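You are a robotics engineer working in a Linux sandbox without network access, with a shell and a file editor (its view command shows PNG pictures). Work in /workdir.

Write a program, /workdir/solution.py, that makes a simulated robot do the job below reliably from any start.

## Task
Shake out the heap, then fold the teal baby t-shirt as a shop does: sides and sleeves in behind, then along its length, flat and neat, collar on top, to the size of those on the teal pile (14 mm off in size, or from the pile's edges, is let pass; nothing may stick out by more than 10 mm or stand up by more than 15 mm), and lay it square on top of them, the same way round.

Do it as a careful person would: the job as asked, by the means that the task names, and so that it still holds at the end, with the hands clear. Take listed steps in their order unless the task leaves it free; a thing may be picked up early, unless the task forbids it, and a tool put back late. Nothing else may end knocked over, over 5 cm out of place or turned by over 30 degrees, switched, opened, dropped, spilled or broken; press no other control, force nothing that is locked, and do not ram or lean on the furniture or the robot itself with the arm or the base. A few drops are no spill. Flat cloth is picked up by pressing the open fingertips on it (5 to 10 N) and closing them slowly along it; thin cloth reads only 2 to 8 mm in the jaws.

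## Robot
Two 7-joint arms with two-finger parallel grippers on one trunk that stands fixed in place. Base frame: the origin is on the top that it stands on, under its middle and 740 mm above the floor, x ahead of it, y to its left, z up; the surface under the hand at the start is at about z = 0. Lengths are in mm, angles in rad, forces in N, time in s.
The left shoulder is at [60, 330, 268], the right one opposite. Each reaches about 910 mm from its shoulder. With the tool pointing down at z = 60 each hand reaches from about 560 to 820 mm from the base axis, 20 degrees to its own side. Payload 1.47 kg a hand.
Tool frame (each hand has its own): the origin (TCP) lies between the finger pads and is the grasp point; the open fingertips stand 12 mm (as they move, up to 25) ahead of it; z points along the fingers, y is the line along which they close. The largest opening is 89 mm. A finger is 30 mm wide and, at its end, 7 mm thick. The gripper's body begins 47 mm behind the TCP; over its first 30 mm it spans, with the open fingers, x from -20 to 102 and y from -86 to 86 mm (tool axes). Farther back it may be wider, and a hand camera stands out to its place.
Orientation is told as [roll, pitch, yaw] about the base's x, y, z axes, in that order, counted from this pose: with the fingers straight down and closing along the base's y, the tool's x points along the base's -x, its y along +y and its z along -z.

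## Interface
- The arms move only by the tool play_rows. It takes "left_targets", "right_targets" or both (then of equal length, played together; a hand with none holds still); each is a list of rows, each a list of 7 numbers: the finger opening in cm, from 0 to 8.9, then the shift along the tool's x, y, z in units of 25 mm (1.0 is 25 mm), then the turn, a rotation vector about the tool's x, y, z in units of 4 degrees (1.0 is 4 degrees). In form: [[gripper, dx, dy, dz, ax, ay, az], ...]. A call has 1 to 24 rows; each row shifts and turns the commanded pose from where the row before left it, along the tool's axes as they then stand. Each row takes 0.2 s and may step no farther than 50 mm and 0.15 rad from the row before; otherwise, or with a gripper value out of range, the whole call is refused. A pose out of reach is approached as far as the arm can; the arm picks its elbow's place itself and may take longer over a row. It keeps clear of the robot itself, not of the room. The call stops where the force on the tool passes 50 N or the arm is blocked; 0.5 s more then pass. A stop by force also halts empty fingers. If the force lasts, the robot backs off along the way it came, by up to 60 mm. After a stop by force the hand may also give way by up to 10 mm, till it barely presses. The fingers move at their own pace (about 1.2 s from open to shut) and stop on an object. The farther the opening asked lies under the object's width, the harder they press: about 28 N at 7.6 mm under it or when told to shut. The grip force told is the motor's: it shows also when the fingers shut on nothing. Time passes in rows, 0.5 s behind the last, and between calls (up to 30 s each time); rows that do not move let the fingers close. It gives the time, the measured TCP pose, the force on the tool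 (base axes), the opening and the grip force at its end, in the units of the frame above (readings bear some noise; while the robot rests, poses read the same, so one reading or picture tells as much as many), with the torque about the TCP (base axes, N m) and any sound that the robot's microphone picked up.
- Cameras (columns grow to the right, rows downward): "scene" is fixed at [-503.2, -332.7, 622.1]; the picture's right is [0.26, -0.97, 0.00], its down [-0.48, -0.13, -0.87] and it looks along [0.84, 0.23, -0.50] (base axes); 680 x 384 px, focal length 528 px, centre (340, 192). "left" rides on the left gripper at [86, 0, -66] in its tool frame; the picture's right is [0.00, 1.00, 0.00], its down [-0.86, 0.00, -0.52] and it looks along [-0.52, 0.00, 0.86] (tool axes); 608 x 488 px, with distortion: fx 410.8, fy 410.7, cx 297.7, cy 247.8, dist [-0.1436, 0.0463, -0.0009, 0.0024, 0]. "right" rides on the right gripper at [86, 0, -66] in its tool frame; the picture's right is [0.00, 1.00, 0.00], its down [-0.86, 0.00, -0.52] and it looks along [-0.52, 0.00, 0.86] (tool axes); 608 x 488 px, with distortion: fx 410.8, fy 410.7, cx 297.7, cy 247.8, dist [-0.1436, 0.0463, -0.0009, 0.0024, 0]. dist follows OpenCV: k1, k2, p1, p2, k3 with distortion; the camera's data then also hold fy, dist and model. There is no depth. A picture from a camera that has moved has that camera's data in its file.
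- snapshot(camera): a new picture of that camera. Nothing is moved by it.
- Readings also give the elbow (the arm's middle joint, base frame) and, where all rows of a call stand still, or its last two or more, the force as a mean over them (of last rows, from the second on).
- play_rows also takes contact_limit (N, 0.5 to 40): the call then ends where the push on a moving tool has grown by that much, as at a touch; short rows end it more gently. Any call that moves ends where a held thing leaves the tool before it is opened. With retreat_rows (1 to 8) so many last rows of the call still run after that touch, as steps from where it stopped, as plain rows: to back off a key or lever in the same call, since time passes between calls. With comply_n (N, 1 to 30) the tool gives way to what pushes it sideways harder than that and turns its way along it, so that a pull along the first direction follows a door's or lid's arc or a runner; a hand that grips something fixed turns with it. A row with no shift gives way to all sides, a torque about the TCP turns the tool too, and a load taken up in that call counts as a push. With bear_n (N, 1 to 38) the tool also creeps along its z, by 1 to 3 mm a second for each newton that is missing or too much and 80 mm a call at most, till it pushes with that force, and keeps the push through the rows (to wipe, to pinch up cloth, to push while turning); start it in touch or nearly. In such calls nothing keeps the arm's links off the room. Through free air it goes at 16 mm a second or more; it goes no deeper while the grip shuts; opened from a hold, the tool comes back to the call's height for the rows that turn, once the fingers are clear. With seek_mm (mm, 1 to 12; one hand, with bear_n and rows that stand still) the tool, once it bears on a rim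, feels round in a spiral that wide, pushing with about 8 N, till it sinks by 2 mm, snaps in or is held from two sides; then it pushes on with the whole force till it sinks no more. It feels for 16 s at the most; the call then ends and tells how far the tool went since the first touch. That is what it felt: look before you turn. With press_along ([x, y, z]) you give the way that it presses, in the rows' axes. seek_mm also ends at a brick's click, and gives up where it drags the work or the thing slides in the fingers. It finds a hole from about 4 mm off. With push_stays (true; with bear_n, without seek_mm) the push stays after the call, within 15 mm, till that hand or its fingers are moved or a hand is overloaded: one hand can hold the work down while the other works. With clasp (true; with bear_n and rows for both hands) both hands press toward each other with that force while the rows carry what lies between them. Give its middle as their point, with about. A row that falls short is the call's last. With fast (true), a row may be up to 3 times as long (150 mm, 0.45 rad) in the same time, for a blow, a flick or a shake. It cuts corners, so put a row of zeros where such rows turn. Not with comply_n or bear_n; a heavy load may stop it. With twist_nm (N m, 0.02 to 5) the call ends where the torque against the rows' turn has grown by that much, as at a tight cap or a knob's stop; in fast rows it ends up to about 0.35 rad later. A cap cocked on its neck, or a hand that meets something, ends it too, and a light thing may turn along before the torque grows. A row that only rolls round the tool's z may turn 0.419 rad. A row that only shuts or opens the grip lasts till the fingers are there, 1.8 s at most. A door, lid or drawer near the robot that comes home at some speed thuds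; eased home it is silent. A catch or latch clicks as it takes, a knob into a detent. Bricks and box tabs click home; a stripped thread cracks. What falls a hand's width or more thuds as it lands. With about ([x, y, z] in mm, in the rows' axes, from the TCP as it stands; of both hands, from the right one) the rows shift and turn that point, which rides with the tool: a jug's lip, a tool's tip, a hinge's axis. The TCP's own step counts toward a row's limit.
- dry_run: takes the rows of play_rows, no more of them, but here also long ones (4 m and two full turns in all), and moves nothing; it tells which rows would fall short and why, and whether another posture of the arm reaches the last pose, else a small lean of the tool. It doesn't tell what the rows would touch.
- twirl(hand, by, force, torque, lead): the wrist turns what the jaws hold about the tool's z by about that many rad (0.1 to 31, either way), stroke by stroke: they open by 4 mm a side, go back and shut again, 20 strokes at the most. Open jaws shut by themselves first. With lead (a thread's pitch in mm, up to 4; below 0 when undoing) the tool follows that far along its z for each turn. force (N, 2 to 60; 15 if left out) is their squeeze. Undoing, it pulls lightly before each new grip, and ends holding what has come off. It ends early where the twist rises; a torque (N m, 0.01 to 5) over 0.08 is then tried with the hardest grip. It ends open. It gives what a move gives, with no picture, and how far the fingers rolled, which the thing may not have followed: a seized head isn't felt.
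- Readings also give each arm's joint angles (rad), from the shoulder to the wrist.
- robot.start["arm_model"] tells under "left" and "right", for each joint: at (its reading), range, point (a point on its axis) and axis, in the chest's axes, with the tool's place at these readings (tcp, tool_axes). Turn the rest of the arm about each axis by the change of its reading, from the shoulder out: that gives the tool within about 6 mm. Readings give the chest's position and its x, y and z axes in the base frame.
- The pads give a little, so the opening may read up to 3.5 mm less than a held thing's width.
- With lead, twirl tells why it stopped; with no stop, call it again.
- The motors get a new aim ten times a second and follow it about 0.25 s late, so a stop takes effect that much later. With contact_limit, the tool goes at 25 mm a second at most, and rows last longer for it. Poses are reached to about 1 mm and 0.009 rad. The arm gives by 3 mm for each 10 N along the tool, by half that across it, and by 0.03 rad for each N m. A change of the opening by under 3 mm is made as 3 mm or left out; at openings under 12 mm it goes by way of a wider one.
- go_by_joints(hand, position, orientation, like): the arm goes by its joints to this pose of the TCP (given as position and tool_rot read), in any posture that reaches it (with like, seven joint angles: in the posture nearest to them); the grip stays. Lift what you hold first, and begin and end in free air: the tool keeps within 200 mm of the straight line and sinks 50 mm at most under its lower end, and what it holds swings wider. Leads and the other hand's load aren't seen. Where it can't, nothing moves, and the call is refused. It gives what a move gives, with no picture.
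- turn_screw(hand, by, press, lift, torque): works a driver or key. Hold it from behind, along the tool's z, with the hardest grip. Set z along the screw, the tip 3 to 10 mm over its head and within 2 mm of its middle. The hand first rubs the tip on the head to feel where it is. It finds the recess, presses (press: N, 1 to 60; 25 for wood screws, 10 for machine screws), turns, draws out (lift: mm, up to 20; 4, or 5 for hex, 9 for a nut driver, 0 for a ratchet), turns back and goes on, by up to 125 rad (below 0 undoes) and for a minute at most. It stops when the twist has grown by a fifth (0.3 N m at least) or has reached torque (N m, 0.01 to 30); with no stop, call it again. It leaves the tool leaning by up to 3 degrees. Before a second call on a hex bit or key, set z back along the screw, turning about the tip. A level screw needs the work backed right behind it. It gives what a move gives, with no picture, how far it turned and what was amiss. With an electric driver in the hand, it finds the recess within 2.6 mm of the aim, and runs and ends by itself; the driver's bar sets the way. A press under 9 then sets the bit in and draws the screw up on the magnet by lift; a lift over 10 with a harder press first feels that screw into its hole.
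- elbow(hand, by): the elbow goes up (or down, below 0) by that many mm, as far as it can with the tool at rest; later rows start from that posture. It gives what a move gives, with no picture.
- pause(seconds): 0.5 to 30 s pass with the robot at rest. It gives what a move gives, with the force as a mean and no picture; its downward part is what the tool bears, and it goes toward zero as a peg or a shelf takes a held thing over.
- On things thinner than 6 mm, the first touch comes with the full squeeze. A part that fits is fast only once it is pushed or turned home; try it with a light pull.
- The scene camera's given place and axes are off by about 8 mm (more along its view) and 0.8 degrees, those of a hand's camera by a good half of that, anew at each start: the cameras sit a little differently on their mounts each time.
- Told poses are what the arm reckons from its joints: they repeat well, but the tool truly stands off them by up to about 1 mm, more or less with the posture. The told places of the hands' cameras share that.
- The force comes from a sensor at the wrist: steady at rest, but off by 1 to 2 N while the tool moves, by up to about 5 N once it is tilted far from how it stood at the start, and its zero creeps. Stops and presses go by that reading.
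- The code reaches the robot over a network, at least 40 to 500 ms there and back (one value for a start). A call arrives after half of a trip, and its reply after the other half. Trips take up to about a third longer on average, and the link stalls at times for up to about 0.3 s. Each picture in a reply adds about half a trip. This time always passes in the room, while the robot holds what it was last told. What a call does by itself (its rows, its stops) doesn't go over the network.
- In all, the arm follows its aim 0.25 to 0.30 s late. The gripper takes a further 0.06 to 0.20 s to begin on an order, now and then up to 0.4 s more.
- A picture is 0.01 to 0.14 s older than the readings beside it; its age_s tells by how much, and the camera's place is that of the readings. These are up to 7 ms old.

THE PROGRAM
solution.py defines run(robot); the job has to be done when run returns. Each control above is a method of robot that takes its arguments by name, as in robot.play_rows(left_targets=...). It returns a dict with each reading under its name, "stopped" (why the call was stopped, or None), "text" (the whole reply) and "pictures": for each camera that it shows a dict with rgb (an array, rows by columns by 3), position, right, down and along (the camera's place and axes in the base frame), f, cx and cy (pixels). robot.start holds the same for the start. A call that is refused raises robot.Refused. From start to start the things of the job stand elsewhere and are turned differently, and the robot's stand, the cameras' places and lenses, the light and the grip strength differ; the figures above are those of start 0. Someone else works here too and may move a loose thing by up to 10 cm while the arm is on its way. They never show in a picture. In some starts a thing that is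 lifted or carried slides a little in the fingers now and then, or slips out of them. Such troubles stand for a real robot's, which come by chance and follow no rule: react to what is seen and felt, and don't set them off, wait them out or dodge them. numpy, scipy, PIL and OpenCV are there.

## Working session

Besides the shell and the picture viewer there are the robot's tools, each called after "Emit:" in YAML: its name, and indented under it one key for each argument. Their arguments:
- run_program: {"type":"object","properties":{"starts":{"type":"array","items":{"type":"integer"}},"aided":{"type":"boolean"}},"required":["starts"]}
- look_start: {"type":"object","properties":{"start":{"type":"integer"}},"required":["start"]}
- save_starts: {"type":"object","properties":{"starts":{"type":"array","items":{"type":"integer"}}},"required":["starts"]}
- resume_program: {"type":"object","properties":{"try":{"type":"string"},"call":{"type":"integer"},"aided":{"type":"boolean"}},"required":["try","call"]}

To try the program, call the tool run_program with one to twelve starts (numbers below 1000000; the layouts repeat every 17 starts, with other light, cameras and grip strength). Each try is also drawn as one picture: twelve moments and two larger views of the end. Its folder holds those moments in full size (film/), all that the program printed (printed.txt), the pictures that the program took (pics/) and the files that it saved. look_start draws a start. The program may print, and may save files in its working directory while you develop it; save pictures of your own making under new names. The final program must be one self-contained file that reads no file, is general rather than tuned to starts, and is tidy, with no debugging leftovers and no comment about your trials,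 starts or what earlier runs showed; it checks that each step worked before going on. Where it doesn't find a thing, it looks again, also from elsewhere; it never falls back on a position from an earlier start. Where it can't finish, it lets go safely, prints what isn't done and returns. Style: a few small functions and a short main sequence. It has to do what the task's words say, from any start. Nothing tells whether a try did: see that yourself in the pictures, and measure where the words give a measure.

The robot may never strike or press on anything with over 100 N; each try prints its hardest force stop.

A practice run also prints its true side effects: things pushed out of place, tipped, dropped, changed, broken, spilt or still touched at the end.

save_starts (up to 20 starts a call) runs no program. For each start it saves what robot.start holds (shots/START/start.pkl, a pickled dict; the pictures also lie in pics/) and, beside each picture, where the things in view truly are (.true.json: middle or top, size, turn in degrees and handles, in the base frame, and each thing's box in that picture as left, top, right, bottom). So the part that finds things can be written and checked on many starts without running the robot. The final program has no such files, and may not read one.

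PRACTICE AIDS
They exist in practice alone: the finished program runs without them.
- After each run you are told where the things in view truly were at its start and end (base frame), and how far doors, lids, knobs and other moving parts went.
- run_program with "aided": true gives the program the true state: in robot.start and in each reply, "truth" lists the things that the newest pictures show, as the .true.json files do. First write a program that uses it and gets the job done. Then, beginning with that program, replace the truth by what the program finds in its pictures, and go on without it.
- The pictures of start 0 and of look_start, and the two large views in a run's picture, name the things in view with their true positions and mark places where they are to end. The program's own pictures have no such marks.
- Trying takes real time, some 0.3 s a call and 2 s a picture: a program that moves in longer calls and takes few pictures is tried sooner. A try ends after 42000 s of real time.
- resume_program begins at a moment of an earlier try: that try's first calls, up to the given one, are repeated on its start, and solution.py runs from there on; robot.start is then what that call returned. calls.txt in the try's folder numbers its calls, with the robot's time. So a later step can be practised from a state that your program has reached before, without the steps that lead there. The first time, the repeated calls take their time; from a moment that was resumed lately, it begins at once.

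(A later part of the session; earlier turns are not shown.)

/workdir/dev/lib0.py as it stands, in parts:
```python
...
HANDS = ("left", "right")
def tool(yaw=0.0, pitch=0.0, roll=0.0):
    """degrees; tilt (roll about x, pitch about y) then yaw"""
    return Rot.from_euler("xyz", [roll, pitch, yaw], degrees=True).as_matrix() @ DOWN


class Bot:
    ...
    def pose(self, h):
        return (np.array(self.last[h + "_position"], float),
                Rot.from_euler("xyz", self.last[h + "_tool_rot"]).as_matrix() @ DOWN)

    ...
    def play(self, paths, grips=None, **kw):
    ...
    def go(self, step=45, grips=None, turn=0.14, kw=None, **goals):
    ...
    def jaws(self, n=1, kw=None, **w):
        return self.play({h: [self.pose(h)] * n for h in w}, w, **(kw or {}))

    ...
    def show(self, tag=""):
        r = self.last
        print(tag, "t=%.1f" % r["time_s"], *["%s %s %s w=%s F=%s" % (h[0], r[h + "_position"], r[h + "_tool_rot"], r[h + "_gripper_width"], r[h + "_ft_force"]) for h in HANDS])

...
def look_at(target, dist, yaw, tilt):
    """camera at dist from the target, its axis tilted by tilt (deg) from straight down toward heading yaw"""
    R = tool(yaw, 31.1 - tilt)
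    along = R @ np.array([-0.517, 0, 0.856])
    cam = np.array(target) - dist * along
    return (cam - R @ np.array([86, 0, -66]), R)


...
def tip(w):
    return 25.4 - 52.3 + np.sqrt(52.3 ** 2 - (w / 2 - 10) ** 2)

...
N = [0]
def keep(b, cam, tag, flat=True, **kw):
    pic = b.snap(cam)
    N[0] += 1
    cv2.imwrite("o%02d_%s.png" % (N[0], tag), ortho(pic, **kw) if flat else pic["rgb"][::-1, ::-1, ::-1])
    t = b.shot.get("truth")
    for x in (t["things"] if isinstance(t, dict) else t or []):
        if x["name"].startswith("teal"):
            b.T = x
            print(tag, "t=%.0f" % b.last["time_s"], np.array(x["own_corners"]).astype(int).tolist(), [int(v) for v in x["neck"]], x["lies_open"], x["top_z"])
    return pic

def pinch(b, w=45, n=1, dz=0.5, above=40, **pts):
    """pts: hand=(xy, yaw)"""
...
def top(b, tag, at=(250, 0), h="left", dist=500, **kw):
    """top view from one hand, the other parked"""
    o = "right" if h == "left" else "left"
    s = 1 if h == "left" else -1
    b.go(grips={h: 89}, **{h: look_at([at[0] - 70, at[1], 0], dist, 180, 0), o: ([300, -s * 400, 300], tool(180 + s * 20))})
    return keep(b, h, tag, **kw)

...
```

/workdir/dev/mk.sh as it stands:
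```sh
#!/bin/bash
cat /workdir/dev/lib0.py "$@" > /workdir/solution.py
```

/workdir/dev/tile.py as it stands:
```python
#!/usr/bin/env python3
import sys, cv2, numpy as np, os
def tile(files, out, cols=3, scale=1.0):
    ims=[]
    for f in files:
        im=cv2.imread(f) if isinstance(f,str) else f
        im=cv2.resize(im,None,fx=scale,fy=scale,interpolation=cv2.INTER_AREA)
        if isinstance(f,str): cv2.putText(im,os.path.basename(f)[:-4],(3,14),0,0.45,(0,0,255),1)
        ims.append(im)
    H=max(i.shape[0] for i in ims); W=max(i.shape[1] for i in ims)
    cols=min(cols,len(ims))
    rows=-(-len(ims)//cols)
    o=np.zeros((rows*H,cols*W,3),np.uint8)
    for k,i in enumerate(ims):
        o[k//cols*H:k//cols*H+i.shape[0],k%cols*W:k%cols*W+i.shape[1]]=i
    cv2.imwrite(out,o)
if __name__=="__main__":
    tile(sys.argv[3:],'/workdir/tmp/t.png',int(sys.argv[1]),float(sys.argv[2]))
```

View /workdir/tmp/t.png

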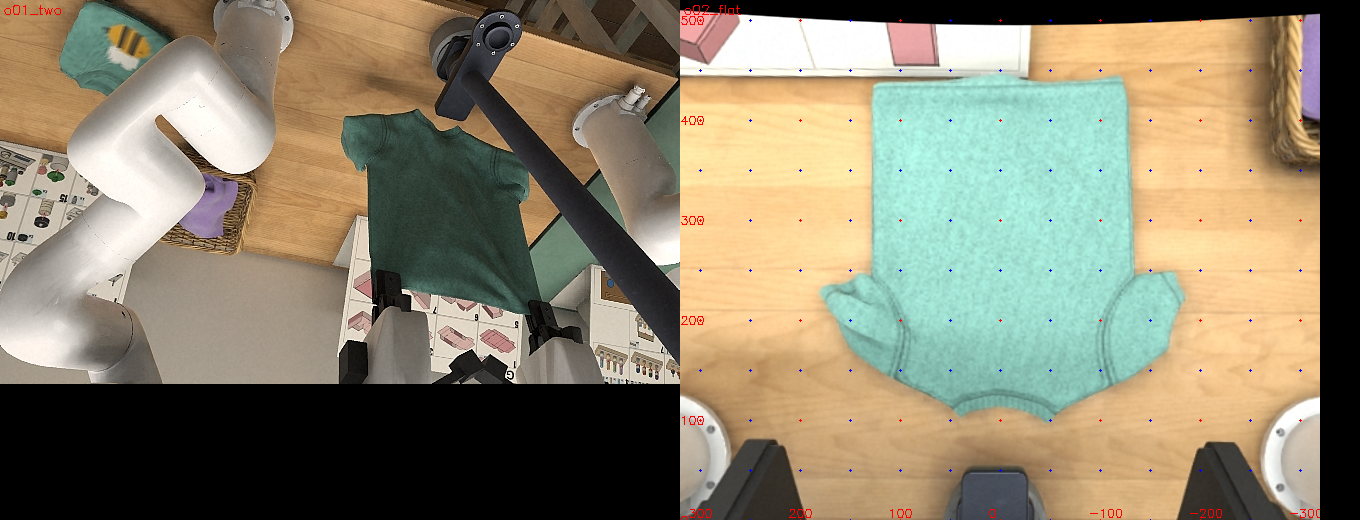

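```bash
cd /workdir
tail -4 runs/009_start3/calls.txt; cd dev; cat > e7.py <<'EOF'
def flip(b, ends, Rs, n=7, h=0.8, zend=7):
    paths = {}
    for hand, q in ends.items():
        p = b.pose(hand)[0]
        r = np.linalg.norm(q - p[:2]) / 2
        path = []
        for a in np.linspace(0, np.pi, n + 1)[1:]:
            t = (1 - np.cos(a)) / 2
            path.append((np.r_[p[:2] + (q - p[:2]) * t, 25 + h * r * np.sin(a) + zend * min(1, 2 * a / np.pi)], Rs[hand]))
        paths[hand] = path
    b.play(paths)

def run(robot):
    b = Bot(robot)
    t0 = time.time()
    Rs = dict(left=tool(180), right=tool(180))
    for s in (1, -1):
        near, far = ("left", "right") if s > 0 else ("right", "left")
        y0 = -2
        ps, ph = np.array([218., y0 + s * 163]), np.array([418., y0 + s * 116])
        yaws = {near: 180, far: 360 if s > 0 else 0}
        Rs = {h: tool(yaws[h]) for h in HANDS}
        b.go(**{near: ([220, s * 250, 200], tool(180)), far: ([330, -s * 150, 200], tool(180 + s * 90))})
        b.go(grips={far: 30}, **{near: ([*ps, 120], Rs[near]), far: ([400, ph[1], 120], Rs[far])})
        pinch(b, 30, 1, **{near: (ps, yaws[near]), far: (ph, yaws[far])})
        keep(b, near, "pinch", False); keep(b, far, "pinch", False)
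        f = y0 + s * 79
        flip(b, {near: np.array([ps[0], 2 * f - ps[1] + s * 12]), far: np.array([ph[0], 2 * f - ph[1] + s * 12])}, Rs)
        b.show()
        keep(b, near, "flip", False); keep(b, far, "flip", False)
        b.jaws(left=25, right=25)
        b.go(**{h: b.pose(h)[0] + [0, -s * 15, 40] for h in HANDS})
        b.go(**{near: ([220, s * 200, 200], tool(180)), far: ([330, -s * 150, 200], tool(180 + s * 90))})
        top(b, "side", dist=450, x=(50, 480), y=(-220, 220))
    print("real", time.time() - t0)
EOF
./mk.sh e7.py
```

```text
27 62.0 s play_rows
28 63.1 s play_rows
29 66.4 s play_rows
30 66.6 s snapshot
```

```bash
cd /workdir/dev; sed -i 's/yaws = {near: 180, far: 360 if s > 0 else 0}/yaws = {near: 0, far: 0}/; s/\[220, s \* 250, 200\], tool(180))/[220, s * 200, 200], tool(180 - s * 110))/; s/\[220, s \* 200, 200\], tool(180))/[220, s * 200, 200], tool(180 - s * 110))/; s/tool(180 + s \* 90)/tool(180 + s * 110)/' e7.py; grep -n "tool(" e7.py; ./mk.sh e7.py
```

```text
16:    Rs = dict(left=tool(180), right=tool(180))
22:        Rs = {h: tool(yaws[h]) for h in HANDS}
23:        b.go(**{near: ([220, s * 200, 200], tool(180 - s * 110)), far: ([330, -s * 150, 200], tool(180 + s * 110))})
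33:        b.go(**{near: ([220, s * 200, 200], tool(180 - s * 110)), far: ([330, -s * 150, 200], tool(180 + s * 110))})
```

Emit:
resume_program:
  try: "009_start3"
  call: 30
  aided: true

```text
start 3: the program ran to its end; ended at 112 s after 28 calls; force stops 0; side effects: none; picture: runs/010_start3/film.png
truly, at the start (base frame, mm): teal baby t-shirt middle [133.0, -106.0, 32.0], its own corners (two of the hem, then the upper outer ends) [[86.0, -142.0, 2.0], [119.0, -129.0, 2.0], [216.0, -157.0, 5.0], [98.0, -33.0, 6.0]], the middle of its top edge [217.0, -61.0, 8.0], 23% lying open; purple washcloth middle [469.0, -359.0, 28.0], its own corners [[479.0, -351.0, 11.0], [563.0, -323.0, 19.0], [568.0, -302.0, 27.0], [359.0, -298.0, 27.0]], 25% lying open; small wicker basket middle [463.0, -350.0, 35.0], turned -90.0 degrees; filler leaflet middle [537.0, -670.0, 133.0], turned -90.0 degrees; box leaflet middle [537.0, 180.0, 133.0], turned -90.0 degrees; folded baby t-shirt middle [178.0, -530.0, 30.0], turned -107.0 degrees; folded baby t-shirt middle [186.0, -537.0, 10.0], turned -109.0 degrees
truly, at the end (base frame, mm): teal baby t-shirt middle [266.0, 0.0, 7.0], its own corners (two of the hem, then the upper outer ends) [[433.0, 32.0, 21.0], [440.0, -83.0, 12.0], [206.0, -28.0, 27.0], [214.0, 12.0, 9.0]], the middle of its top edge [111.0, -1.0, 2.0], 58% lying open; purple washcloth middle [469.0, -359.0, 28.0], its own corners [[479.0, -351.0, 11.0], [563.0, -323.0, 19.0], [568.0, -302.0, 27.0], [359.0, -298.0, 27.0]], 25% lying open; folded baby t-shirt middle [178.0, -530.0, 30.0], turned -107.0 degrees; small wicker basket middle [463.0, -350.0, 35.0], turned -90.0 degrees; folded baby t-shirt middle [186.0, -537.0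, 10.0], turned -109.0 degrees; filler leaflet middle [537.0, -670.0, 133.0], turned -90.0 degrees
pinch [('l', 2.8, 6.6, 27.6), ('r', 3.1, 2.6, 27.3)] t=76.8
pinch t=77 [[432, 116, 2], [440, -106, 2], [195, -154, 1], [212, 160, 1]] [112, 1, 5] 0.91 22.0
pinch t=77 [[432, 116, 2], [440, -106, 2], [195, -154, 1], [212, 160, 1]] [112, 1, 5] 0.91 22.0
 t=79.3 l [217.4, 4.6, 31.7] [0.002, -0.007, 0.0] w=2.8 F=[-0.3, 1.0, 2.7] r [417.5, 51.6, 31.7] [0.002, -0.002, 0.002] w=3.1 F=[-0.2, 0.4, 1.1]
flip t=79 [[431, 53, 6], [440, -106, 2], [195, -154, 1], [211, 4, 4]] [111, -1, 2] 0.74 31.0
flip t=79 [[431, 53, 6], [440, -106, 2], [195, -154, 1], [211, 4, 4]] [111, -1, 2] 0.74 31.0
side t=88 [[434, 45, 21], [438, -102, 2], [196, -152, 1], [213, 12, 9]] [110, 7, 2] 0.74 31.0
pinch [('r', 2.8, 9.9, 28.5), ('l', 0.0, 2.2, 26.9)] t=98.8
pinch t=99 [[433, 32, 22], [438, -113, 1], [194, -163, 1], [213, 2, 9]] [111, -2, 2] 0.74 31.0
pinch t=99 [[433, 32, 22], [438, -113, 1], [194, -163, 1], [213, 2, 9]] [111, -2, 2] 0.74 31.0
 t=101.4 l [418.4, -55.8, 31.1] [-0.002, 0.005, 0.002] w=0.0 F=[0.2, 0.1, 0.1] r [218.3, -8.6, 31.5] [-0.005, -0.002, -0.005] w=2.8 F=[0.3, -1.3, 7.5]
flip t=101 [[433, 32, 21], [439, -82, 12], [207, -21, 16], [213, 7, 6]] [111, -2, 2] 0.57 32.0
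flip t=101 [[433, 32, 21], [439, -82, 12], [207, -21, 16], [213, 7, 6]] [111, -2, 2] 0.57 33.0
  off by 5.8 right [218.5   7.9  73.6] [217.4   5.4  68.5]
side t=112 [[433, 32, 21], [440, -83, 12], [206, -28, 27], [214, 12, 9]] [111, -1, 2] 0.58 33.0
real 246.14313340187073
```

```bash
cd /workdir; ls runs | tail -1; dev/tile.py 5 0.66 runs/010_*/o[01]*
```

```text
010_start3
```

View /workdir/tmp/t.png

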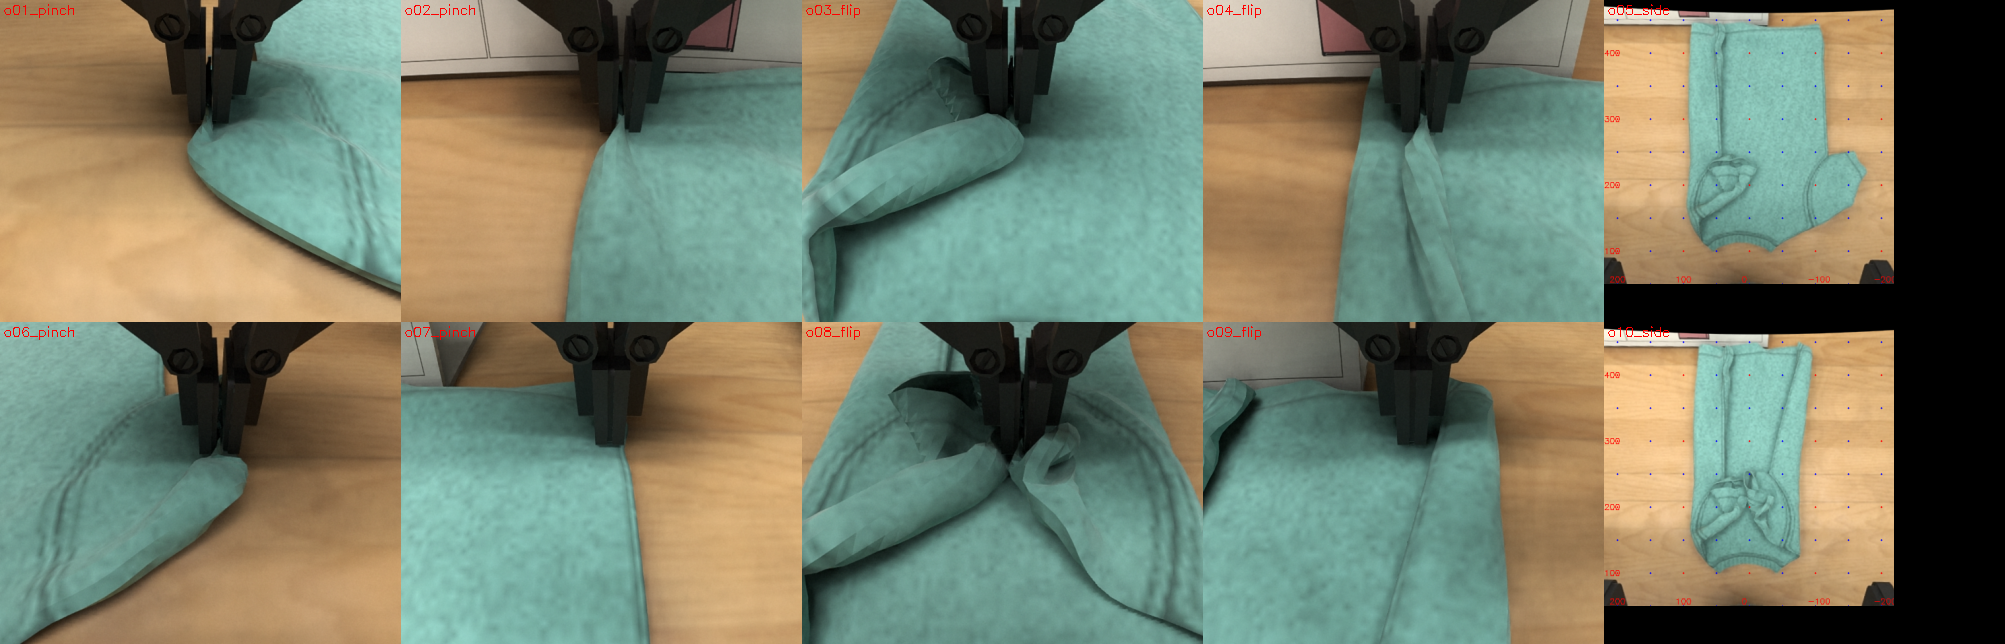

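```bash
cd /workdir/dev; cat >> lib0.py <<'EOF'

def unit(v):
    v = np.asarray(v, float)
    return v / np.linalg.norm(v)

def heading(v):
    return np.degrees(np.arctan2(v[1], v[0]))

def lean(R, d, deg):
    """tilt so that the wrist leans toward d"""
    return Rot.from_rotvec(np.cross([0, 0, 1], [d[0], d[1], 0]) * np.radians(deg)).as_matrix() @ R

def nip(b, w=30, above=35, dz=0.5, n=3, **pts):
    """pts: hand=(xy at which the jaws are set, yaw, xy shift while closing)"""
    b.go(grips={h: w for h in pts}, **{h: ([*p[:2], tip(w) + above], tool(yaw)) for h, (p, yaw, sh) in pts.items()})
    paths, grips = {}, {}
    for h, (p, yaw, sh) in pts.items():
        p = np.array(p[:2], float)
        z = tip(w) + dz
        path = [np.r_[p, z + above * .35], np.r_[p, z + 2], np.r_[p, z], np.r_[p, z]]
        g = [w] * 4
        for t in np.arange(1, n + 1) / n:
            path.append(np.r_[p + np.array(sh) * t, tip(w * (1 - t)) + dz])
            g.append(w * (1 - t))
        paths[h] = [(q, tool(yaw)) for q in path]
        grips[h] = g
    b.play(paths, grips)
    print("nip", [(h[0], b.last[h + "_gripper_width"], b.last[h + "_ft_force"][2], b.last[h + "_position"][2]) for h in pts], "t=%.1f" % b.last["time_s"])

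def flip(b, ends, n=7, h=0.8, zend=7, tilt=0):
    paths = {}
    for hand, q in ends.items():
        p, R = b.pose(hand)
        q = np.array(q, float)
        r = np.linalg.norm(q - p[:2]) / 2
        d = unit(q - p[:2])
        path = []
        for a in np.linspace(0, np.pi, n + 1)[1:]:
            t = (1 - np.cos(a)) / 2
            S = lean(R, d, tilt * a / np.pi)
            T = np.r_[p[:2] + (q - p[:2]) * t, h * r * np.sin(a) + zend * min(1, 2 * a / np.pi)]
            path.append((T - 25 * S[:, 2], S))
        paths[hand] = path
    b.play(paths)

EOF
cat > e8.py <<'EOF'
def run(robot):
    b = Bot(robot)
    t0 = time.time()
    b.go(left=([220, 180, 150], tool(70)), right=([220, -200, 150], tool(270)))
    b.go(left=([220, 176, 100], tool(0)))
    nip(b, 30, left=([224, 172], 0, [0, -14]))
    keep(b, "left", "pinch", False)
    flip(b, dict(left=[224, 2]), tilt=30, zend=10, n=8)
    keep(b, "left", "flip", False)
    p, R = b.pose("left")
    b.jaws(left=20)
    b.go(step=15, left=(p + [0, -45, 0], R))
    b.go(left=([220, 0, 120], tool(10)))
    b.go(left=([250, 250, 200], tool(90)))
    nip(b, 36, right=([222, -180], 270, [0, 0]))
    keep(b, "right", "pinch", False)
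    flip(b, dict(right=[222, 8]), tilt=0, zend=14, n=8)
    keep(b, "right", "flip", False)
    b.jaws(right=25)
    b.go(right=b.pose("right")[0] + [0, 0, 60])
    top(b, "side", dist=380, x=(50, 480), y=(-220, 220))
    print("real", time.time() - t0)
EOF
sed -i 's/^def keep(b, cam, tag, flat=True, \*\*kw):/def keep(b, cam, tag, flat=True, say=None, **kw):/; s/^            print(tag, "t=/            if flat or say: print(tag, "t=/' lib0.py
./mk.sh e8.py
```

```text
(no output)
```

Emit:
resume_program:
  try: "009_start3"
  call: 30
  aided: true

```text
start 3: the program ran to its end; ended at 99 s after 20 calls; force stops 0; side effects: none; picture: runs/011_start3/film.png
truly, at the start (base frame, mm): teal baby t-shirt middle [133.0, -106.0, 32.0], its own corners (two of the hem, then the upper outer ends) [[86.0, -142.0, 2.0], [119.0, -129.0, 2.0], [216.0, -157.0, 5.0], [98.0, -33.0, 6.0]], the middle of its top edge [217.0, -61.0, 8.0], 23% lying open; purple washcloth middle [469.0, -359.0, 28.0], its own corners [[479.0, -351.0, 11.0], [563.0, -323.0, 19.0], [568.0, -302.0, 27.0], [359.0, -298.0, 27.0]], 25% lying open; small wicker basket middle [463.0, -350.0, 35.0], turned -90.0 degrees; filler leaflet middle [537.0, -670.0, 133.0], turned -90.0 degrees; box leaflet middle [537.0, 180.0, 133.0], turned -90.0 degrees; folded baby t-shirt middle [178.0, -530.0, 30.0], turned -107.0 degrees; folded baby t-shirt middle [186.0, -537.0, 10.0], turned -109.0 degrees
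truly, at the end (base frame, mm): teal baby t-shirt middle [264.0, 22.0, 9.0], its own corners (two of the hem, then the upper outer ends) [[427.0, 115.0, 1.0], [381.0, -106.0, 2.0], [223.0, 18.0, 9.0], [222.0, 63.0, 8.0]], the middle of its top edge [110.0, -9.0, 3.0], 58% lying open; purple washcloth middle [469.0, -359.0, 28.0], its own corners [[479.0, -351.0, 11.0], [563.0, -323.0, 19.0], [568.0, -302.0, 27.0], [359.0, -298.0, 27.0]], 25% lying open; folded baby t-shirt middle [178.0, -530.0, 30.0], turned -107.0 degrees; small wicker basket middle [463.0, -350.0, 35.0], turned -90.0 degrees; folded baby t-shirt middle [186.0, -537.0, 10.0], turned -109.0 degrees; filler leaflet middle [537.0, -670.0, 133.0], turned -90.0 degrees
nip [('l', 2.5, 8.4, 27.5)] t=76.5
  off by 44.2 left [224.7 -27.   76.7] [224.6  17.2  77. ]
nip [('r', 3.9, 7.1, 27.6)] t=90.3
side t=98 [[427, 115, 1], [381, -106, 2], [223, 18, 9], [222, 63, 8]] [110, -9, 3] 0.58 35.0
real 146.30112171173096
```

```bash
cd /workdir; R=$(ls -d runs/* | tail -1); dev/tile.py 5 0.66 $R/o[01]*
```

```text
(no output)
```

View /workdir/tmp/t.png

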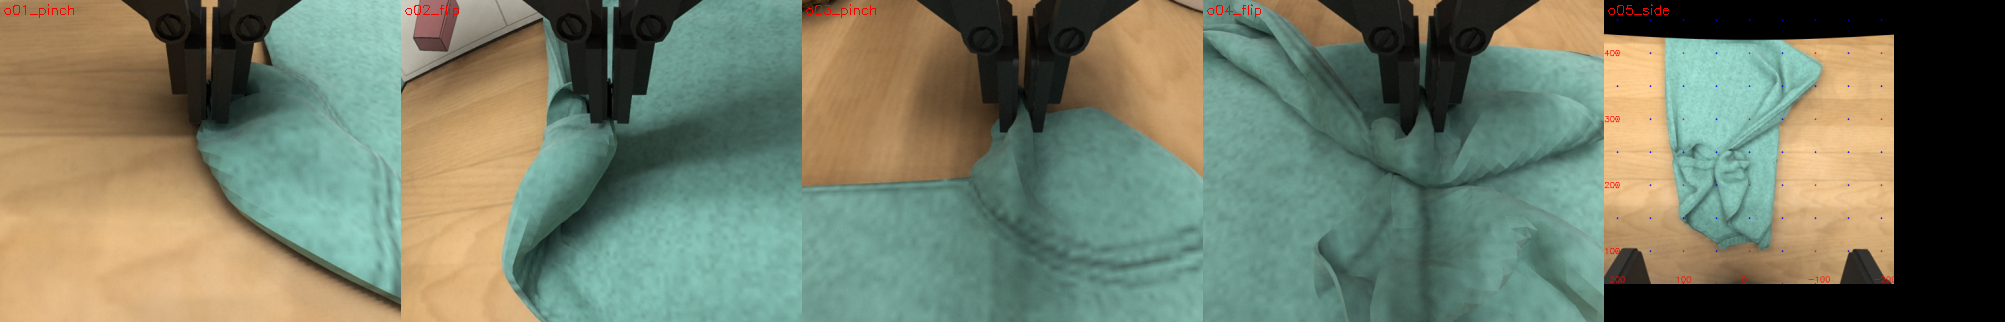

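```bash
cd /workdir
tail -1 runs/010_start3/calls.txt; cd dev; cat > e9.py <<'EOF'
def run(robot):
    b = Bot(robot)
    t0 = time.time()
    b.go(left=([400, 90, 150], tool(90)), right=([400, -100, 150], tool(270)))
    nip(b, 32, left=([424, 62], 90, [-15, 0]), right=([427, -72], 270, [-15, 0]))
    keep(b, "left", "pinch", False); keep(b, "right", "pinch", False)
    flip(b, dict(left=[150, 62], right=[150, -66]), zend=20, n=12, h=0.75)
    b.show()
    keep(b, "left", "flip", False); keep(b, "right", "flip", False)
    b.jaws(left=20, right=20)
    b.go(**{h: b.pose(h)[0] + [-20, 0, 50] for h in HANDS})
    top(b, "half", at=(230, 0), dist=400, x=(50, 480), y=(-220, 220))
    b.go(left=look_at([200, 0, 10], 300, 130, 55))
    keep(b, "left", "side", False)
    print("real", time.time() - t0)
EOF
./mk.sh e9.py
```

```text
58 111.9 s snapshot
```

Emit:
resume_program:
  try: "010_start3"
  call: 58
  aided: true

```text
start 3: the program crashed; ended at 116 s after 3 calls; force stops 1, the hardest at 67 N; side effects: none; picture: runs/012_start3/film.png
truly, at the start (base frame, mm): teal baby t-shirt middle [133.0, -106.0, 32.0], its own corners (two of the hem, then the upper outer ends) [[86.0, -142.0, 2.0], [119.0, -129.0, 2.0], [216.0, -157.0, 5.0], [98.0, -33.0, 6.0]], the middle of its top edge [217.0, -61.0, 8.0], 23% lying open; purple washcloth middle [469.0, -359.0, 28.0], its own corners [[479.0, -351.0, 11.0], [563.0, -323.0, 19.0], [568.0, -302.0, 27.0], [359.0, -298.0, 27.0]], 25% lying open; small wicker basket middle [463.0, -350.0, 35.0], turned -90.0 degrees; filler leaflet middle [537.0, -670.0, 133.0], turned -90.0 degrees; box leaflet middle [537.0, 180.0, 133.0], turned -90.0 degrees; folded baby t-shirt middle [178.0, -530.0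, 30.0], turned -107.0 degrees; folded baby t-shirt middle [186.0, -537.0, 10.0], turned -109.0 degrees
truly, at the end (base frame, mm): teal baby t-shirt middle [266.0, 0.0, 7.0], its own corners (two of the hem, then the upper outer ends) [[433.0, 32.0, 21.0], [440.0, -83.0, 12.0], [206.0, -28.0, 27.0], [214.0, 12.0, 9.0]], the middle of its top edge [111.0, -1.0, 2.0], 58% lying open; box leaflet middle [537.0, 180.0, 133.0], turned -90.0 degrees; small wicker basket middle [463.0, -350.0, 35.0], turned -90.0 degrees; purple washcloth middle [469.0, -359.0, 28.0], its own corners [[479.0, -351.0, 11.0], [563.0, -323.0, 19.0], [568.0, -302.0, 27.0], [359.0, -298.0, 27.0]], 25% lying open
  off by 7.2 left [400.  90. 150.] [400.5  97.  151.4]
  off by 10.9 right [ 400. -100.  150.] [ 406.3 -107.9  145.9]
stopped: stopped in row 3 (right hand): the force on the tool passed its limit 
  off by 62.2 left [424.         62.         60.0546918] [409.9  96.9 109.6]
  off by 56.9 right [427.        -72.         60.0546918] [ 418.2 -101.8  107.7]
Traceback (most recent call last):
  File "solution.py", line 230, in run
    nip(b, 32, left=([424, 62], 90, [-15, 0]), right=([427, -72], 270, [-15, 0]))
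    ~~~^^^^^^^^^^^^^^^^^^^^^^^^^^^^^^^^^^^^^^^^^^^^^^^^^^^^^^^^^^^^^^^^^^^^^^^^^^
  File "solution.py", line 207, in nip
    b.play(paths, grips)
    ~~~~~~^^^^^^^^^^^^^^
  File "solution.py", line 49, in play
    self.last = self.r.play_rows(**args, **kw)
                ~~~~~~~~~~~~~~~~^^^^^^^^^^^^^^
Refused: row 1 steps farther than a row can; nothing moved
```

```bash
cd /workdir; R=$(ls -d runs/* | tail -1); tail -1 $R/calls.txt; dev/tile.py 3 0.8 $R/o[01]*
```

```text
60 116.2 s play_rows[ WARN:0@0.010] global loadsave.cpp:275 findDecoder imread_('runs/012_start3/o[01]*'): can't open/read file: check file path/integrity
Traceback (most recent call last):
  File "/workdir/dev/tile.py", line 18, in <module>
    tile(sys.argv[3:],'/workdir/tmp/t.png',int(sys.argv[1]),float(sys.argv[2]))
    ~~~~^^^^^^^^^^^^^^^^^^^^^^^^^^^^^^^^^^^^^^^^^^^^^^^^^^^^^^^^^^^^^^^^^^^^^^^
  File "/workdir/dev/tile.py", line 7, in tile
    im=cv2.resize(im,None,fx=scale,fy=scale,interpolation=cv2.INTER_AREA)
cv2.error: OpenCV(4.12.0) /io/opencv/modules/imgproc/src/resize.cpp:4208: error: (-215:Assertion failed) !ssize.empty() in function 'resize'
```

View /workdir/tmp/t.png

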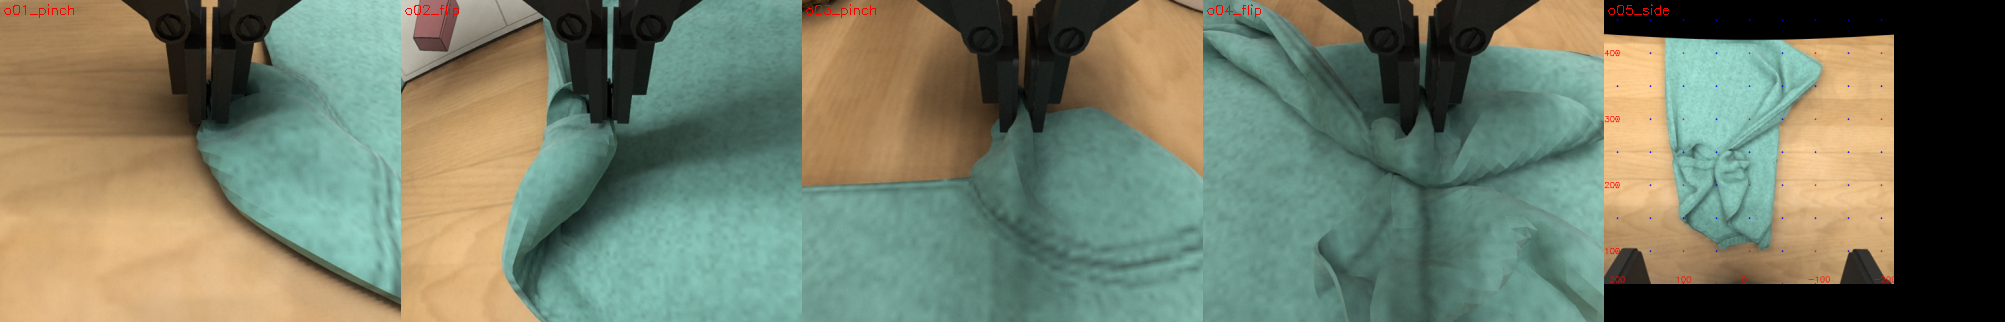

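```bash
cd /workdir; ls runs/012_start3/film; dev/tile.py 2 1.3 $(ls runs/012_start3/film/* | tail -1) $(ls runs/009_start3/film/* | sed -n 9p)
```

```text
00_66s.png
01_73s.png
02_73s.png
03_79s.png
04_85s.png
05_92s.png
06_92s.png
07_99s.png
08_105s.png
09_112s.png
10_112s.png
11_116s.png
```

View /workdir/tmp/t.png

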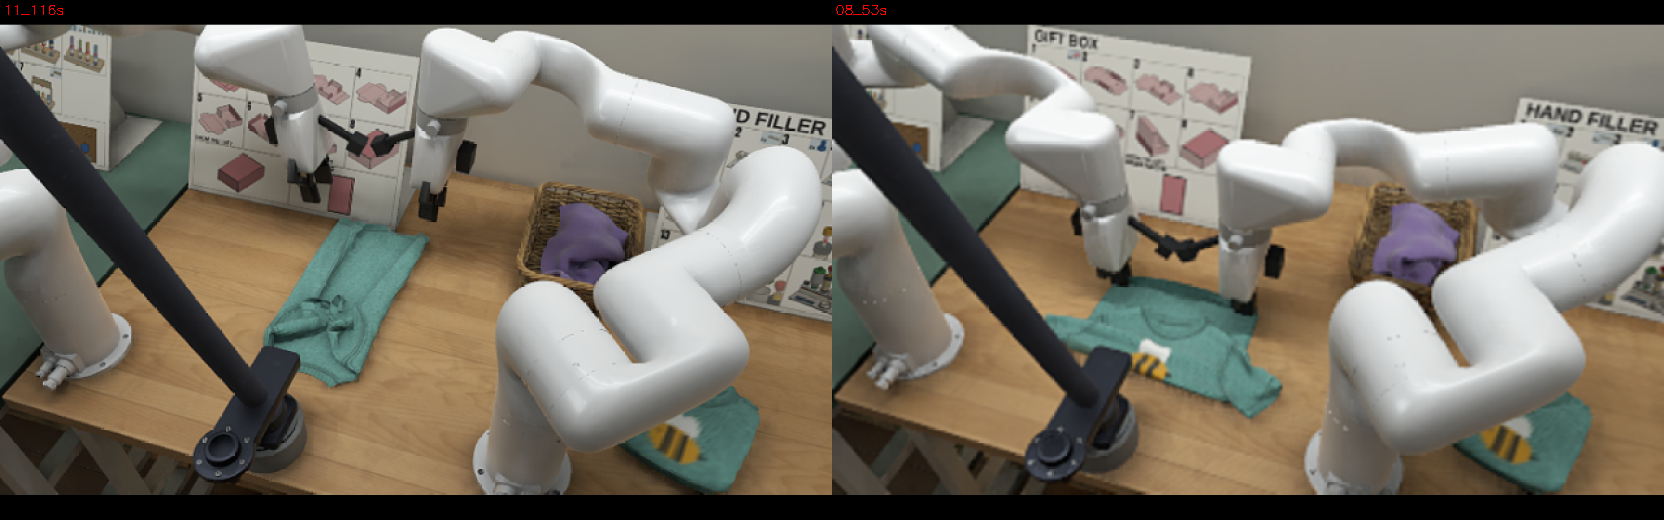

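```bash
cd /workdir
cd dev; sed -i 's/left=(\[400, 90, 150\], tool(90)), right=(\[400, -100, 150\], tool(270))/left=([400, 90, 150], tool(270)), right=([400, -100, 150], tool(90))/; s/\[424, 62\], 90/[424, 62], 270/; s/\[427, -72\], 270/[427, -72], 90/' e9.py; ./mk.sh e9.py
```

```text
(no output)
```

Emit:
resume_program:
  try: "010_start3"
  call: 58
  aided: true

```text
start 3: the program ran to its end; ended at 133 s after 14 calls; force stops 0; side effects: none; picture: runs/013_start3/film.png
truly, at the start (base frame, mm): teal baby t-shirt middle [133.0, -106.0, 32.0], its own corners (two of the hem, then the upper outer ends) [[86.0, -142.0, 2.0], [119.0, -129.0, 2.0], [216.0, -157.0, 5.0], [98.0, -33.0, 6.0]], the middle of its top edge [217.0, -61.0, 8.0], 23% lying open; purple washcloth middle [469.0, -359.0, 28.0], its own corners [[479.0, -351.0, 11.0], [563.0, -323.0, 19.0], [568.0, -302.0, 27.0], [359.0, -298.0, 27.0]], 25% lying open; small wicker basket middle [463.0, -350.0, 35.0], turned -90.0 degrees; filler leaflet middle [537.0, -670.0, 133.0], turned -90.0 degrees; box leaflet middle [537.0, 180.0, 133.0], turned -90.0 degrees; folded baby t-shirt middle [178.0, -530.0, 30.0], turned -107.0 degrees; folded baby t-shirt middle [186.0, -537.0, 10.0], turned -109.0 degrees
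truly, at the end (base frame, mm): teal baby t-shirt middle [195.0, 1.0, 13.0], its own corners (two of the hem, then the upper outer ends) [[104.0, 28.0, 6.0], [113.0, -77.0, 18.0], [197.0, -26.0, 25.0], [212.0, 11.0, 9.0]], the middle of its top edge [111.0, -2.0, 2.0], 29% lying open; purple washcloth middle [469.0, -359.0, 28.0], its own corners [[479.0, -351.0, 11.0], [563.0, -323.0, 19.0], [568.0, -302.0, 27.0], [359.0, -298.0, 27.0]], 25% lying open; folded baby t-shirt middle [178.0, -530.0, 30.0], turned -107.0 degrees; small wicker basket middle [463.0, -350.0, 35.0], turned -90.0 degrees; folded baby t-shirt middle [186.0, -537.0, 10.0], turned -109.0 degrees; box leaflet middle [545.0, 180.0, 133.0], turned -89.0 degrees; filler leaflet middle [537.0, -670.0, 133.0], turned -90.0 degrees
nip [('l', 7.3, 8.7, 28.7), ('r', 5.9, 8.9, 28.5)] t=120.0
 t=123.7 l [146.6, 64.1, 41.9] [0.002, 0.002, -1.569] w=6.7 F=[0.1, 0.4, 1.7] r [148.8, -68.0, 42.7] [0.003, 0.004, 1.569] w=4.8 F=[0.1, 0.2, 0.3]
half t=130 [[104, 28, 6], [113, -77, 18], [197, -26, 25], [212, 11, 9]] [111, -2, 2] 0.29 36.0
real 108.99841809272766
```

```bash
cd /workdir; R=$(ls -d runs/* | tail -1); tail -1 $R/calls.txt; dev/tile.py 3 0.8 $R/o[01]*
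```

```text
72 133.1 s snapshot
```

View /workdir/tmp/t.png

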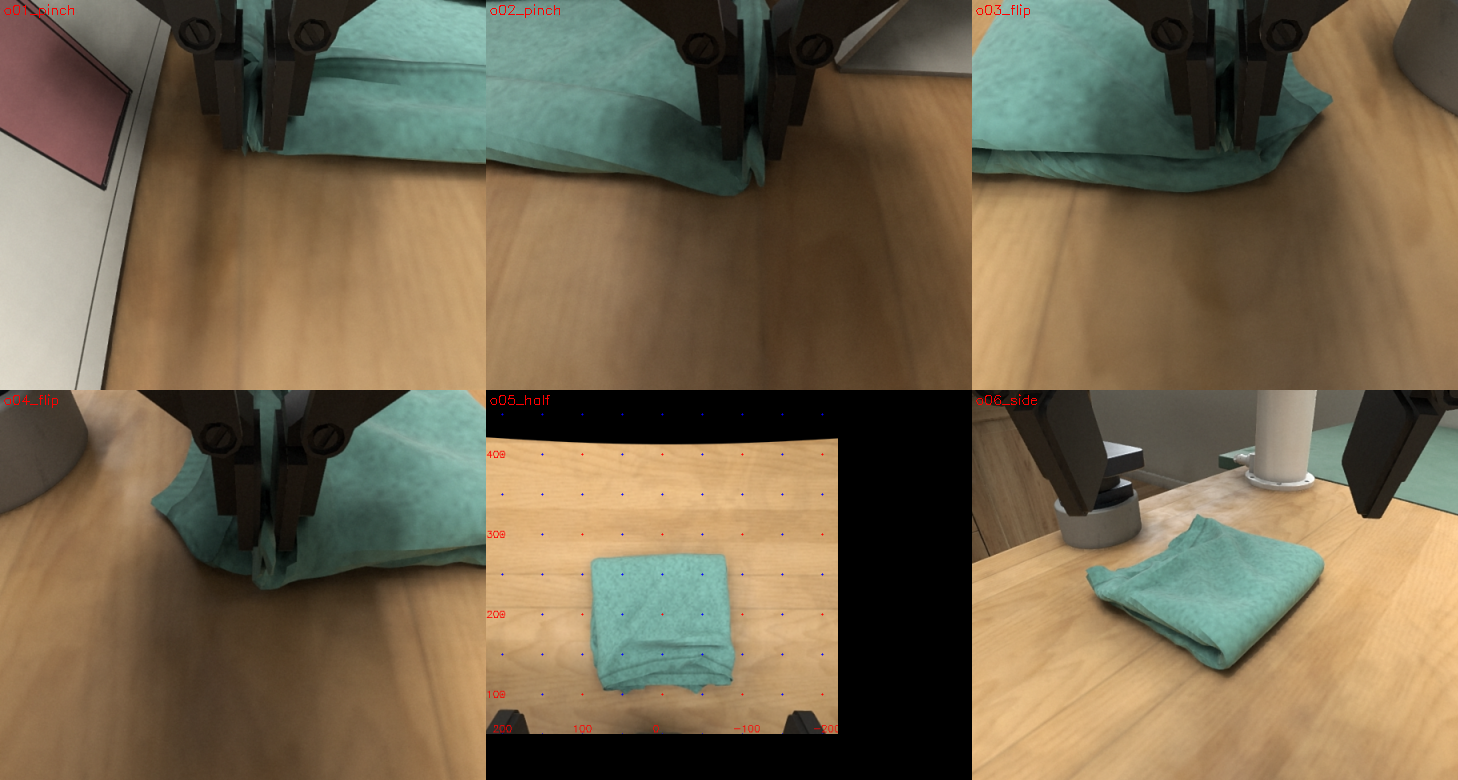

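```bash
cd /workdir
cd dev; cat > e10.py <<'EOF'
def run(robot):
    b = Bot(robot)
    t0 = time.time()
    b.go(left=look_at([260, 0, 100], 330, 215, 65), right=([280, -50, 120], tool(180)))
    nip(b, 44, right=([258, 2], 180, [-20, 0]), dz=1.5)
    keep(b, "left", "pinch", False)
    R = tool(180)
    b.play({"right": [(np.array([x, 2, z], float), R) for x, z in [(236, 45), (228, 70), (215, 100)]]})
    keep(b, "left", "lift", False)
    b.play({"right": [(np.array([x, 2, z], float), R) for x, z in [(205, 130), (200, 165), (210, 200), (230, 215), (260, 215), (290, 215)]]})
    keep(b, "left", "hang", False, say=1)
    P = [(300, 200), (300, 180)] + [(305 - 150 * np.sin(a), 28 + 150 * np.cos(a)) for a in np.linspace(0.2, np.pi / 2, 7)]
    b.play({"right": [(np.array([x, 2, z], float), R) for x, z in P]})
    keep(b, "left", "down", False)
    b.jaws(right=25)
    b.go(right=b.pose("right")[0] + [-15, 0, 60])
    keep(b, "left", "free", False)
    top(b, "laid", at=(260, 0), dist=400, x=(50, 480), y=(-220, 220))
    print("real", time.time() - t0)
EOF
./mk.sh e10.py
```

```text
(no output)
```

Emit:
resume_program:
  try: "013_start3"
  call: 72
  aided: true

```text
start 3: the program ran to its end; ended at 154 s after 15 calls; force stops 0; side effects: none; picture: runs/014_start3/film.png
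truly, at the start (base frame, mm): teal baby t-shirt middle [133.0, -106.0, 32.0], its own corners (two of the hem, then the upper outer ends) [[86.0, -142.0, 2.0], [119.0, -129.0, 2.0], [216.0, -157.0, 5.0], [98.0, -33.0, 6.0]], the middle of its top edge [217.0, -61.0, 8.0], 23% lying open; purple washcloth middle [469.0, -359.0, 28.0], its own corners [[479.0, -351.0, 11.0], [563.0, -323.0, 19.0], [568.0, -302.0, 27.0], [359.0, -298.0, 27.0]], 25% lying open; small wicker basket middle [463.0, -350.0, 35.0], turned -90.0 degrees; filler leaflet middle [537.0, -670.0, 133.0], turned -90.0 degrees; box leaflet middle [537.0, 180.0, 133.0], turned -90.0 degrees; folded baby t-shirt middle [178.0, -530.0, 30.0], turned -107.0 degrees; folded baby t-shirt middle [186.0, -537.0, 10.0], turned -109.0 degrees
truly, at the end (base frame, mm): teal baby t-shirt middle [123.0, 11.0, 24.0], its own corners (two of the hem, then the upper outer ends) [[99.0, 9.0, 2.0], [69.0, -78.0, 6.0], [101.0, -21.0, 37.0], [114.0, 28.0, 46.0]], the middle of its top edge [70.0, -13.0, 2.0], 19% lying open; purple washcloth middle [469.0, -359.0, 28.0], its own corners [[479.0, -351.0, 11.0], [563.0, -323.0, 19.0], [568.0, -302.0, 27.0], [359.0, -298.0, 27.0]], 25% lying open; folded baby t-shirt middle [178.0, -530.0, 30.0], turned -107.0 degrees; small wicker basket middle [463.0, -350.0, 35.0], turned -90.0 degrees; folded baby t-shirt middle [186.0, -537.0, 10.0], turned -109.0 degrees; filler leaflet middle [537.0, -670.0, 133.0], turned -90.0 degrees
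nip [('r', 7.3, 9.9, 29.8)] t=139.5
hang t=143 [[207, 9, 83], [188, -56, 80], [241, -25, 173], [246, 13, 188]] [176, -1, 107] 0.15 211.0
  off by 13.8 right [139.8   5.8 100.5] [139.7   3.1  87. ]
laid t=153 [[99, 9, 2], [69, -78, 6], [101, -21, 37], [114, 28, 46]] [70, -13, 2] 0.19 68.0
real 202.3164026737213
```

```bash
cd /workdir; R=$(ls -d runs/* | tail -1); tail -1 $R/calls.txt; dev/tile.py 3 0.8 $R/o[01]*
```

```text
87 153.4 s snapshot
```

View /workdir/tmp/t.png

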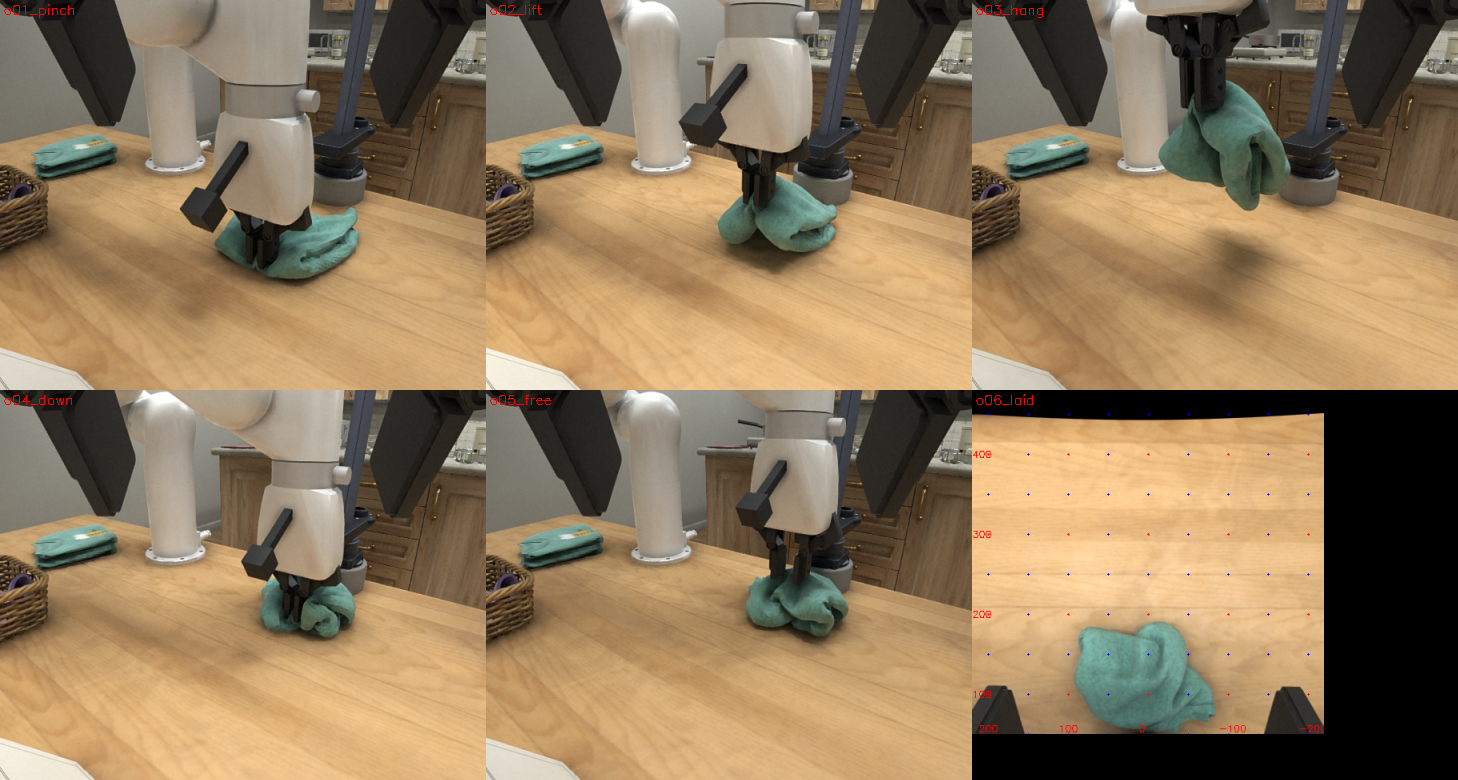

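```bash
cd /workdir/dev; cat > e10.py <<'EOF'
def run(robot):
    b = Bot(robot)
    t0 = time.time()
    b.go(left=look_at([240, 0, 90], 330, 235, 65), right=([280, -50, 120], tool(270)))
    nip(b, 44, right=([258, 2], 270, [-20, 0]), dz=1.5)
    keep(b, "left", "pinch", False)
    R = tool(270)
    b.play({"right": [(np.array([x, 2, z], float), R) for x, z in [(236, 45), (228, 70), (215, 100)]]})
    keep(b, "left", "lift", False)
    b.play({"right": [(np.array([x, 2, z], float), R) for x, z in [(205, 130), (200, 165), (210, 200), (230, 215), (260, 215), (290, 215)]]})
    keep(b, "left", "hang", False, say=1)
    P = [(320, 200), (320, 180)] + [(325 - 150 * np.sin(a), 28 + 150 * np.cos(a)) for a in np.linspace(0.2, np.pi / 2, 7)]
    b.play({"right": [(np.array([x, 2, z], float), R) for x, z in P]})
    keep(b, "left", "down", False)
    b.jaws(right=25)
    b.go(right=b.pose("right")[0] + [-15, 0, 60])
    keep(b, "left", "free", False)
    top(b, "laid", at=(260, 0), dist=400, x=(50, 480), y=(-220, 220))
    print("real", time.time() - t0)
EOF
./mk.sh e10.py
```

```text
(no output)
```

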